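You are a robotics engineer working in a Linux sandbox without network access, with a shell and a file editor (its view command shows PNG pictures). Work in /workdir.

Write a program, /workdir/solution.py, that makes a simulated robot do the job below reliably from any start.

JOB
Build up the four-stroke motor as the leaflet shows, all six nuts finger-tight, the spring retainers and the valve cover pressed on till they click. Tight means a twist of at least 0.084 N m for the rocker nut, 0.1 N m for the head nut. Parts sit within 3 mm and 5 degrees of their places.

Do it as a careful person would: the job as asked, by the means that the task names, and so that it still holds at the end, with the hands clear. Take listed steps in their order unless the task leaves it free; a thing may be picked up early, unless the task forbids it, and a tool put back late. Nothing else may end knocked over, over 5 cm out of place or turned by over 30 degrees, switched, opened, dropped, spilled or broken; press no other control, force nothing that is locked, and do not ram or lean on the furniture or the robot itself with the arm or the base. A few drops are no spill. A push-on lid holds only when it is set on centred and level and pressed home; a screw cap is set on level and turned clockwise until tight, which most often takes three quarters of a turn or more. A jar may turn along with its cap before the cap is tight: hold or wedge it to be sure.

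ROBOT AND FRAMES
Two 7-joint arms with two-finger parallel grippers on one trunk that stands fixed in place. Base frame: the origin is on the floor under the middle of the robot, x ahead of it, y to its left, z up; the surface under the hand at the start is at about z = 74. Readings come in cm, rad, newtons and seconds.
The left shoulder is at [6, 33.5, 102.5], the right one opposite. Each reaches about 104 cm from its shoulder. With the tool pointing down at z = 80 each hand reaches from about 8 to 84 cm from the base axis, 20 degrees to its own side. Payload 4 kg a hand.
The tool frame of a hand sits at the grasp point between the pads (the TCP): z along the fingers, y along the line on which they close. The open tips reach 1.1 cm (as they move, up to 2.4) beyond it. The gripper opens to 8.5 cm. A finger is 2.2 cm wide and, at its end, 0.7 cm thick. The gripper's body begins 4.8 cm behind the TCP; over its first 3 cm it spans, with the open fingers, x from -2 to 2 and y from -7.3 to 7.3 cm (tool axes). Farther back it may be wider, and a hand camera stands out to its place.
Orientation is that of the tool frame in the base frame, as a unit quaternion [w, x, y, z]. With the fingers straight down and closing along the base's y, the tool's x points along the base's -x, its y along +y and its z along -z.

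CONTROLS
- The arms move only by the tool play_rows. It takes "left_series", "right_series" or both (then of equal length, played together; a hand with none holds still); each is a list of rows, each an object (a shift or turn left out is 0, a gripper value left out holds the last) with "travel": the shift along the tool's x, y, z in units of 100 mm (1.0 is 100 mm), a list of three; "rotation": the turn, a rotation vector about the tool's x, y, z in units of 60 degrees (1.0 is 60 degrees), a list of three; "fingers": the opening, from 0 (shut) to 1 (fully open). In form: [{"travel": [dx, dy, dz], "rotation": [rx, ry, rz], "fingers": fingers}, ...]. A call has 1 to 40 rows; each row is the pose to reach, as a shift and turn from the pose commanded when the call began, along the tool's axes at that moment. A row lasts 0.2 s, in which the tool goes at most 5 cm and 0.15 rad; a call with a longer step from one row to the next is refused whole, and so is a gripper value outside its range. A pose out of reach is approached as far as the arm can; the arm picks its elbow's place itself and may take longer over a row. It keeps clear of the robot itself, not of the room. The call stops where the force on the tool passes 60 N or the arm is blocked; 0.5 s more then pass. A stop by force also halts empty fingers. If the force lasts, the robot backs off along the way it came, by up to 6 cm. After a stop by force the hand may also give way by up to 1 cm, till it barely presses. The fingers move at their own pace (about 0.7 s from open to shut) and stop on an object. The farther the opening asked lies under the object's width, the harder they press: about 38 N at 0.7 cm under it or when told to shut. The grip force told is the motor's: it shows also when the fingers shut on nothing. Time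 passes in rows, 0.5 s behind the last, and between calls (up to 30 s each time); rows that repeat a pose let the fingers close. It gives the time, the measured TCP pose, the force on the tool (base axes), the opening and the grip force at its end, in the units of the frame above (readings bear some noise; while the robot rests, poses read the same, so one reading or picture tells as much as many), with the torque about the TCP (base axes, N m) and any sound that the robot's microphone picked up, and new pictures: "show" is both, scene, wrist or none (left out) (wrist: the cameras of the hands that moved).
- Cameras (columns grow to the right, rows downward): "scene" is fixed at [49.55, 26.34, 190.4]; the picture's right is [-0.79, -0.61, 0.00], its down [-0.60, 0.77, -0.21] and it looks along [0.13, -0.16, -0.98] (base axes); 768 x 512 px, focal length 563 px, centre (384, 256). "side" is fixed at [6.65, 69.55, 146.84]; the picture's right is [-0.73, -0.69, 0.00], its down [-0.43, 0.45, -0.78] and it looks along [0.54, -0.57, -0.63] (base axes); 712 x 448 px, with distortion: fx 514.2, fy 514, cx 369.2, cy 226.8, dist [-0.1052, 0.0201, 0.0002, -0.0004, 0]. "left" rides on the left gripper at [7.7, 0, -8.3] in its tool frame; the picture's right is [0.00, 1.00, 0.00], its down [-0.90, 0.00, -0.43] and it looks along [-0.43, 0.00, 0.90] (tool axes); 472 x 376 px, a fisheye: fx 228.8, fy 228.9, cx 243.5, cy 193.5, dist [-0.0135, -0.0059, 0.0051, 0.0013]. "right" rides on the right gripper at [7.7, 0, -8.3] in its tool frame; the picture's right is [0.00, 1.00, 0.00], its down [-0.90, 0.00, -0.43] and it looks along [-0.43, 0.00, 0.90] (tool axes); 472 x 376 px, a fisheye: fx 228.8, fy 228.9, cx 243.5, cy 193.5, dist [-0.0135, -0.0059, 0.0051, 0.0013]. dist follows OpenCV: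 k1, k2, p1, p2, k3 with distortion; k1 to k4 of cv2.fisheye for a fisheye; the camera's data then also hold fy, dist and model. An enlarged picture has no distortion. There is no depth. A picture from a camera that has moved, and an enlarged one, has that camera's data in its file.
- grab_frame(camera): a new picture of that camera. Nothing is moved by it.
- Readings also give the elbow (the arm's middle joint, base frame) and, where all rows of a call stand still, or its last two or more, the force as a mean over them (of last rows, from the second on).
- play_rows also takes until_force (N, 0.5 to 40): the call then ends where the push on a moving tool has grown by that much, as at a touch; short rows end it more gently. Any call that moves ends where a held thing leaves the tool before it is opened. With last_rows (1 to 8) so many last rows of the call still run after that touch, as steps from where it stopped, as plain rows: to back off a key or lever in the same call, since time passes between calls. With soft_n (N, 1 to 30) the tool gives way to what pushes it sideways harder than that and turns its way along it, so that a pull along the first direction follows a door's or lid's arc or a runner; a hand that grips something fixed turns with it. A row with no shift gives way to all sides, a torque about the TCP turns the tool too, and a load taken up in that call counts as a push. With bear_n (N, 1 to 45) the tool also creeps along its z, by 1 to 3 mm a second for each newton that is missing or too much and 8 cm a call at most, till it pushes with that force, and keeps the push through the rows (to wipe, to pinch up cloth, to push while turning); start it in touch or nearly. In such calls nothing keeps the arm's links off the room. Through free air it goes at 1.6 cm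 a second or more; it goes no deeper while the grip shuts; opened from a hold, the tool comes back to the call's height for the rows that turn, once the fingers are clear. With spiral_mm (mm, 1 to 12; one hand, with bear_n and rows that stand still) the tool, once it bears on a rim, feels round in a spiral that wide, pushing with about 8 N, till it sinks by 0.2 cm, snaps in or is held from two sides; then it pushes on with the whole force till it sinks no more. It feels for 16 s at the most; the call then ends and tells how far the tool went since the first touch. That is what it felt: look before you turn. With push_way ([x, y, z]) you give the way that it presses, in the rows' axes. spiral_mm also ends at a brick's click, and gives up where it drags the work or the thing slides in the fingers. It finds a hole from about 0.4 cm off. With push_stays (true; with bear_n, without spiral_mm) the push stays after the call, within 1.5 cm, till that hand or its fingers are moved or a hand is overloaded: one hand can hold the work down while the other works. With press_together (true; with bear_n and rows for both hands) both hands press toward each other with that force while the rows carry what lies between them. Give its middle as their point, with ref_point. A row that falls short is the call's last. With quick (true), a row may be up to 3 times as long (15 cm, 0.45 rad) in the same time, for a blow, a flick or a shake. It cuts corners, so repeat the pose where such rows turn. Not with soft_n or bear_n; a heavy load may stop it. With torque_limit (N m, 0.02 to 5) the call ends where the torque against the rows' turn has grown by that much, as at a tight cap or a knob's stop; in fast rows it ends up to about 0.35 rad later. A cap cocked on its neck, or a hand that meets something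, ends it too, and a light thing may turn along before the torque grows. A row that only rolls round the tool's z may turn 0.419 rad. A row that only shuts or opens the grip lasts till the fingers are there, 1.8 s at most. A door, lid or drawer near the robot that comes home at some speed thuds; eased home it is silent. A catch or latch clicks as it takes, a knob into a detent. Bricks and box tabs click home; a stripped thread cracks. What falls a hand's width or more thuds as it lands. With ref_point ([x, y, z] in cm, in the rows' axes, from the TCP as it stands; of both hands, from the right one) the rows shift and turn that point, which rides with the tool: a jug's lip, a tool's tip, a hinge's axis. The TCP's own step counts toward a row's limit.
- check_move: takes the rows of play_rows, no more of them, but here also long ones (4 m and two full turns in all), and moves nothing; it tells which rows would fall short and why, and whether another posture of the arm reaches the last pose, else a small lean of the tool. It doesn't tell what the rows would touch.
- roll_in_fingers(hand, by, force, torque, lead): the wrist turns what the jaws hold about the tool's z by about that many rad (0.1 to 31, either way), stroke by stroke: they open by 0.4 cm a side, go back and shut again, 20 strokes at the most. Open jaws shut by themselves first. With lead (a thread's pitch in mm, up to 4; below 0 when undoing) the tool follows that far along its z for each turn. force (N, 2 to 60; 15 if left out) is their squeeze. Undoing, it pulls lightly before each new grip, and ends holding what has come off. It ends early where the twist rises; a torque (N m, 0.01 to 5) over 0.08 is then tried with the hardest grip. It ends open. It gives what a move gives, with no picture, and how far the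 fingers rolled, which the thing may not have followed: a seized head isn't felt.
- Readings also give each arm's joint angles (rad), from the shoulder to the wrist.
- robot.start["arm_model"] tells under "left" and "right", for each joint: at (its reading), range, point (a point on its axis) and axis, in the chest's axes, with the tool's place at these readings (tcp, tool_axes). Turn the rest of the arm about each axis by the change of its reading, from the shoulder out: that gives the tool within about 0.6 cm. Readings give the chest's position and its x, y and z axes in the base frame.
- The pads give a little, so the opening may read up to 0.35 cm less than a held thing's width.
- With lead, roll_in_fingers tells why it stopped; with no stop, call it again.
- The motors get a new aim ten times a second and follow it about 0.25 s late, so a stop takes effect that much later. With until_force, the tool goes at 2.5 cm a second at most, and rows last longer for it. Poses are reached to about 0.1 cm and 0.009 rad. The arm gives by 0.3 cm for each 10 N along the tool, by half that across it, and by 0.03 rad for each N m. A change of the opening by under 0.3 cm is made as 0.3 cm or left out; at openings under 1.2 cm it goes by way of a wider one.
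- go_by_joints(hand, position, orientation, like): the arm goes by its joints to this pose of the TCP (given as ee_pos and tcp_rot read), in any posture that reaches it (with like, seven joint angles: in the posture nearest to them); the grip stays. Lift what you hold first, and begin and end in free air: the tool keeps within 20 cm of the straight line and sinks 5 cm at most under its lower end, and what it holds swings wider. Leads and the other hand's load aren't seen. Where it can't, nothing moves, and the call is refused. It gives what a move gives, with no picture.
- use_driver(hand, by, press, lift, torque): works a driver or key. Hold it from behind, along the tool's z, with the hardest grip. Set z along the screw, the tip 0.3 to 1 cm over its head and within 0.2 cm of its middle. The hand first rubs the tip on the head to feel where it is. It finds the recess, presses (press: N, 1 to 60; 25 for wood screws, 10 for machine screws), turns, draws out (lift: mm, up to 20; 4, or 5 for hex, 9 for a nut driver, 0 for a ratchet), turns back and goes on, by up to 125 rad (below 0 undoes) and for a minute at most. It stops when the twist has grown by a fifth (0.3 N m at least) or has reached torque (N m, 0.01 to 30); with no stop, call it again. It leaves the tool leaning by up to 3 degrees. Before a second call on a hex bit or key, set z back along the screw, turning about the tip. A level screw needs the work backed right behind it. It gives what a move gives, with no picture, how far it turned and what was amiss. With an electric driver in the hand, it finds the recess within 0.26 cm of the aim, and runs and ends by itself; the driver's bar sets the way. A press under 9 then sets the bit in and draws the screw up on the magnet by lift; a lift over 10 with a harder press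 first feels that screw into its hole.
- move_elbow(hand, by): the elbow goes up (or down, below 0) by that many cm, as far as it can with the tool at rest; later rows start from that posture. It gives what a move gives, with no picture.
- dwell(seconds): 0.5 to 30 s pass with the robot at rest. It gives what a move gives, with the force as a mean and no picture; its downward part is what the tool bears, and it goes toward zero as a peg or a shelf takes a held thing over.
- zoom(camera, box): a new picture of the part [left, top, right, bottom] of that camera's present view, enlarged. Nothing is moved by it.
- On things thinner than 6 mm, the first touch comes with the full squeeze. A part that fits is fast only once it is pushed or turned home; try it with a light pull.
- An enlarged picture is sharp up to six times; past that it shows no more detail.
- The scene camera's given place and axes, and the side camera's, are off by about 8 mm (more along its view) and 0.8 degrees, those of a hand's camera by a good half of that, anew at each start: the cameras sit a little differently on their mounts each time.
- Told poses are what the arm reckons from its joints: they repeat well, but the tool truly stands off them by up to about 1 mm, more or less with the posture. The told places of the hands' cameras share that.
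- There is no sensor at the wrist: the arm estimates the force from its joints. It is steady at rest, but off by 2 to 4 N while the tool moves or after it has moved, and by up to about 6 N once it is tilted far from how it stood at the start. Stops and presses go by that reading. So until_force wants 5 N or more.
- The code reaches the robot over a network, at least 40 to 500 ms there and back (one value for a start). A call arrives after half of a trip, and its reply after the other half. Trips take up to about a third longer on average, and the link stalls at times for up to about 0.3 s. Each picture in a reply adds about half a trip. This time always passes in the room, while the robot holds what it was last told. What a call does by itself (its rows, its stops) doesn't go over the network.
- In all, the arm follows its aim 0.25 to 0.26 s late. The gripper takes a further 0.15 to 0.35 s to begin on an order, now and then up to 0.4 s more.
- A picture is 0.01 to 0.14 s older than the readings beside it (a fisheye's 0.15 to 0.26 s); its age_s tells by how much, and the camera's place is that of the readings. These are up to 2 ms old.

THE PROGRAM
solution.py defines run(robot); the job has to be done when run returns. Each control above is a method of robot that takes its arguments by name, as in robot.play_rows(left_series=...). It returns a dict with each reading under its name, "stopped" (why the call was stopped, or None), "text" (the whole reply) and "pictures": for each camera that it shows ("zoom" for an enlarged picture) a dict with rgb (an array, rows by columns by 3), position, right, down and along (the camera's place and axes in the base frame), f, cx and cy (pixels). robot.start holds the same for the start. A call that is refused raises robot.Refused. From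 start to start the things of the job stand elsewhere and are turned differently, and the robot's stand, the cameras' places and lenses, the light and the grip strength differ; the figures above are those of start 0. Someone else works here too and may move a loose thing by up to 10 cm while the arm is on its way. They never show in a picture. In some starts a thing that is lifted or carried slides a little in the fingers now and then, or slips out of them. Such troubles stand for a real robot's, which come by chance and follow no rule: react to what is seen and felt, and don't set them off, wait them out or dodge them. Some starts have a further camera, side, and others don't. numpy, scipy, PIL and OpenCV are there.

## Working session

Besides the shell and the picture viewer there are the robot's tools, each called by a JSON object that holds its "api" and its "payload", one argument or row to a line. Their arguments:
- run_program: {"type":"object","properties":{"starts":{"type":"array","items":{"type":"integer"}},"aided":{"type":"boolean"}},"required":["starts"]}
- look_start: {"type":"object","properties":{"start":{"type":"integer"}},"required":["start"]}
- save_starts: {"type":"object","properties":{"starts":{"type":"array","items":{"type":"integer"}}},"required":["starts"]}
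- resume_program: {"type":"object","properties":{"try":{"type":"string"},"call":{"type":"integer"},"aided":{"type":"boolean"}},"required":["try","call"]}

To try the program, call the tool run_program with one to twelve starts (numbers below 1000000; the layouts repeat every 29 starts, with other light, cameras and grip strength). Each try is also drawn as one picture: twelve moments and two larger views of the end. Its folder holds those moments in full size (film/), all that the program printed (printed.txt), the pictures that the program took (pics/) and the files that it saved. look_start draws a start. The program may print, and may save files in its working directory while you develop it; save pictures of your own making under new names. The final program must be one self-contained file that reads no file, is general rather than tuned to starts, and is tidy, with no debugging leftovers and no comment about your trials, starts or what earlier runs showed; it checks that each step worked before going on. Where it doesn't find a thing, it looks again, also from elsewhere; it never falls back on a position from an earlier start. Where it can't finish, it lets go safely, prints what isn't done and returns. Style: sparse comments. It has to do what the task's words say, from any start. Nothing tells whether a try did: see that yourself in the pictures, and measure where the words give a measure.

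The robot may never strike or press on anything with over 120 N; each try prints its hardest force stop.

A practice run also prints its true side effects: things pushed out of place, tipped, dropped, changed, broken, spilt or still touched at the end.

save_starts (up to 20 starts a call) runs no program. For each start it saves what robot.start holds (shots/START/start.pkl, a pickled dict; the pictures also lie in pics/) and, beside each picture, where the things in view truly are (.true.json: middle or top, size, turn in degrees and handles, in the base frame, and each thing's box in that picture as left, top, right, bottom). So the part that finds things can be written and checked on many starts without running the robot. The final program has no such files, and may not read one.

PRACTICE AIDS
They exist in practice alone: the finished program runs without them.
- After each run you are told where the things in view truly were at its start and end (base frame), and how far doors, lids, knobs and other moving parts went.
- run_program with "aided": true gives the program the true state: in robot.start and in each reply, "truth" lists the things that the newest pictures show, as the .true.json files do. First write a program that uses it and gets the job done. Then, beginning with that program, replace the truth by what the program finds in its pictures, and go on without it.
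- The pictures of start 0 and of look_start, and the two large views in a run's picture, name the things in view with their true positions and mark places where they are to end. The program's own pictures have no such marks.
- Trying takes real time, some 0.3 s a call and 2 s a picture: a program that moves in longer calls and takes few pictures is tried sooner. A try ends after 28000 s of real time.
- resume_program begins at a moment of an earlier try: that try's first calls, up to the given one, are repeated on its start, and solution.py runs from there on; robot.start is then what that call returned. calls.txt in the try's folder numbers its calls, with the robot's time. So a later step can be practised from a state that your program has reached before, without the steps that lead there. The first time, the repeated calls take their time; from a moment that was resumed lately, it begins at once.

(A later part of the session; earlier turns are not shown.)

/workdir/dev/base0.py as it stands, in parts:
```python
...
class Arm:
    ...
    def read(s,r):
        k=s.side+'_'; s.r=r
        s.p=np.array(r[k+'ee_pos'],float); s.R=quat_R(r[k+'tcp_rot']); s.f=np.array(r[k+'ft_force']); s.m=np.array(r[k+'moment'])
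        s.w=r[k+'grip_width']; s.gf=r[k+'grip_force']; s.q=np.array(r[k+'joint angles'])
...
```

View /workdir/v/b.png

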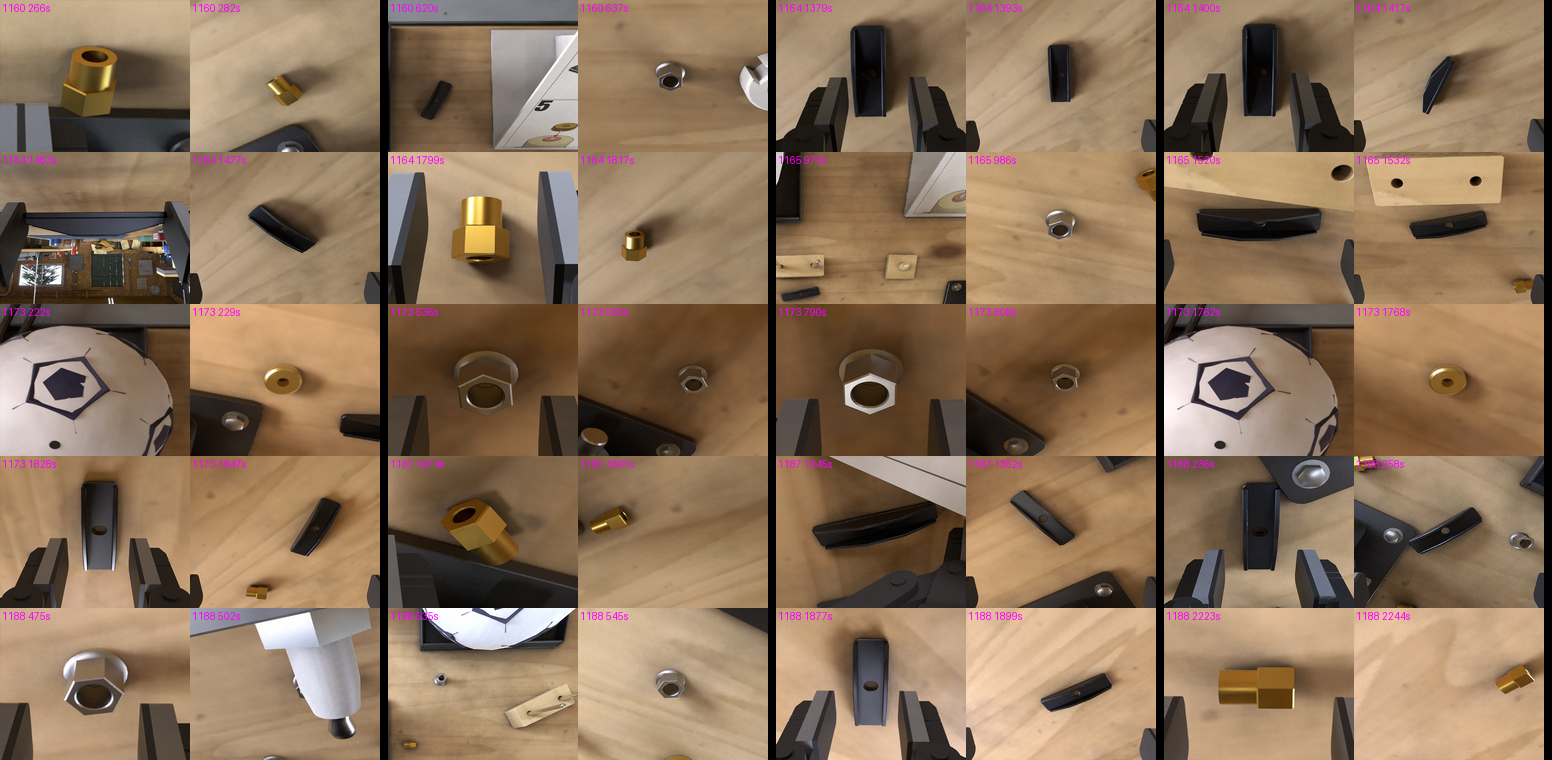

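```bash
cd /workdir && head -c 2500 runs/036_start88/printed.txt; echo; grep -il "slip\|left the\|dropped" runs/036_start*/printed.txt | wc -l; grep -ih "slip\|left the\|dropped" runs/036_start*/printed.txt | head -30
```

```text
TROUBLE 248 the head nut slipped out

9
TROUBLE 295 the head nut slipped out
TROUBLE 758 the rocker nut slipped out
TROUBLE 321 the head nut slipped out
TROUBLE 503 the guide plate slipped out
TROUBLE 593 the push rod slipped out
TROUBLE 756 the rocker slipped out
TROUBLE 815 the rocker nut slipped out
TROUBLE 978 the rocker nut slipped out
TROUBLE 167 the rocker slipped out
TROUBLE 167 the head slipped out
TROUBLE 479 the push rod slipped out
TROUBLE 568 the spring slipped out
TROUBLE 351 the head nut slipped out
TROUBLE 248 the head nut slipped out
TROUBLE 683 the rocker slipped out
TROUBLE 766 the rocker slipped out
TROUBLE 906 the rocker nut slipped out
TROUBLE 600 the retainer slipped out
TROUBLE 730 the retainer slipped out
TROUBLE 794 the rocker nut slipped out
```

```bash
cd /workdir && for d in runs/037_start*; do cmp solution.py $d/solution.py || echo DIFFERS $d; done; echo checked; python -c "import ast;ast.parse(open('solution.py').read());print('parses')"; grep -n "^import\|^from" solution.py; grep -nE "\bopen\(|pickle|truth|imread|imwrite|np\.(load|save)" solution.py
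```

```text
checked
parses
2:import itertools
3:import re
4:from collections import namedtuple
5:from contextlib import suppress
6:from dataclasses import dataclass, replace
7:from functools import cached_property, lru_cache
9:import cv2
10:import numpy as np
11:from scipy import ndimage
12:from scipy.spatial import ConvexHull
13:from scipy.spatial.transform import Rotation
```

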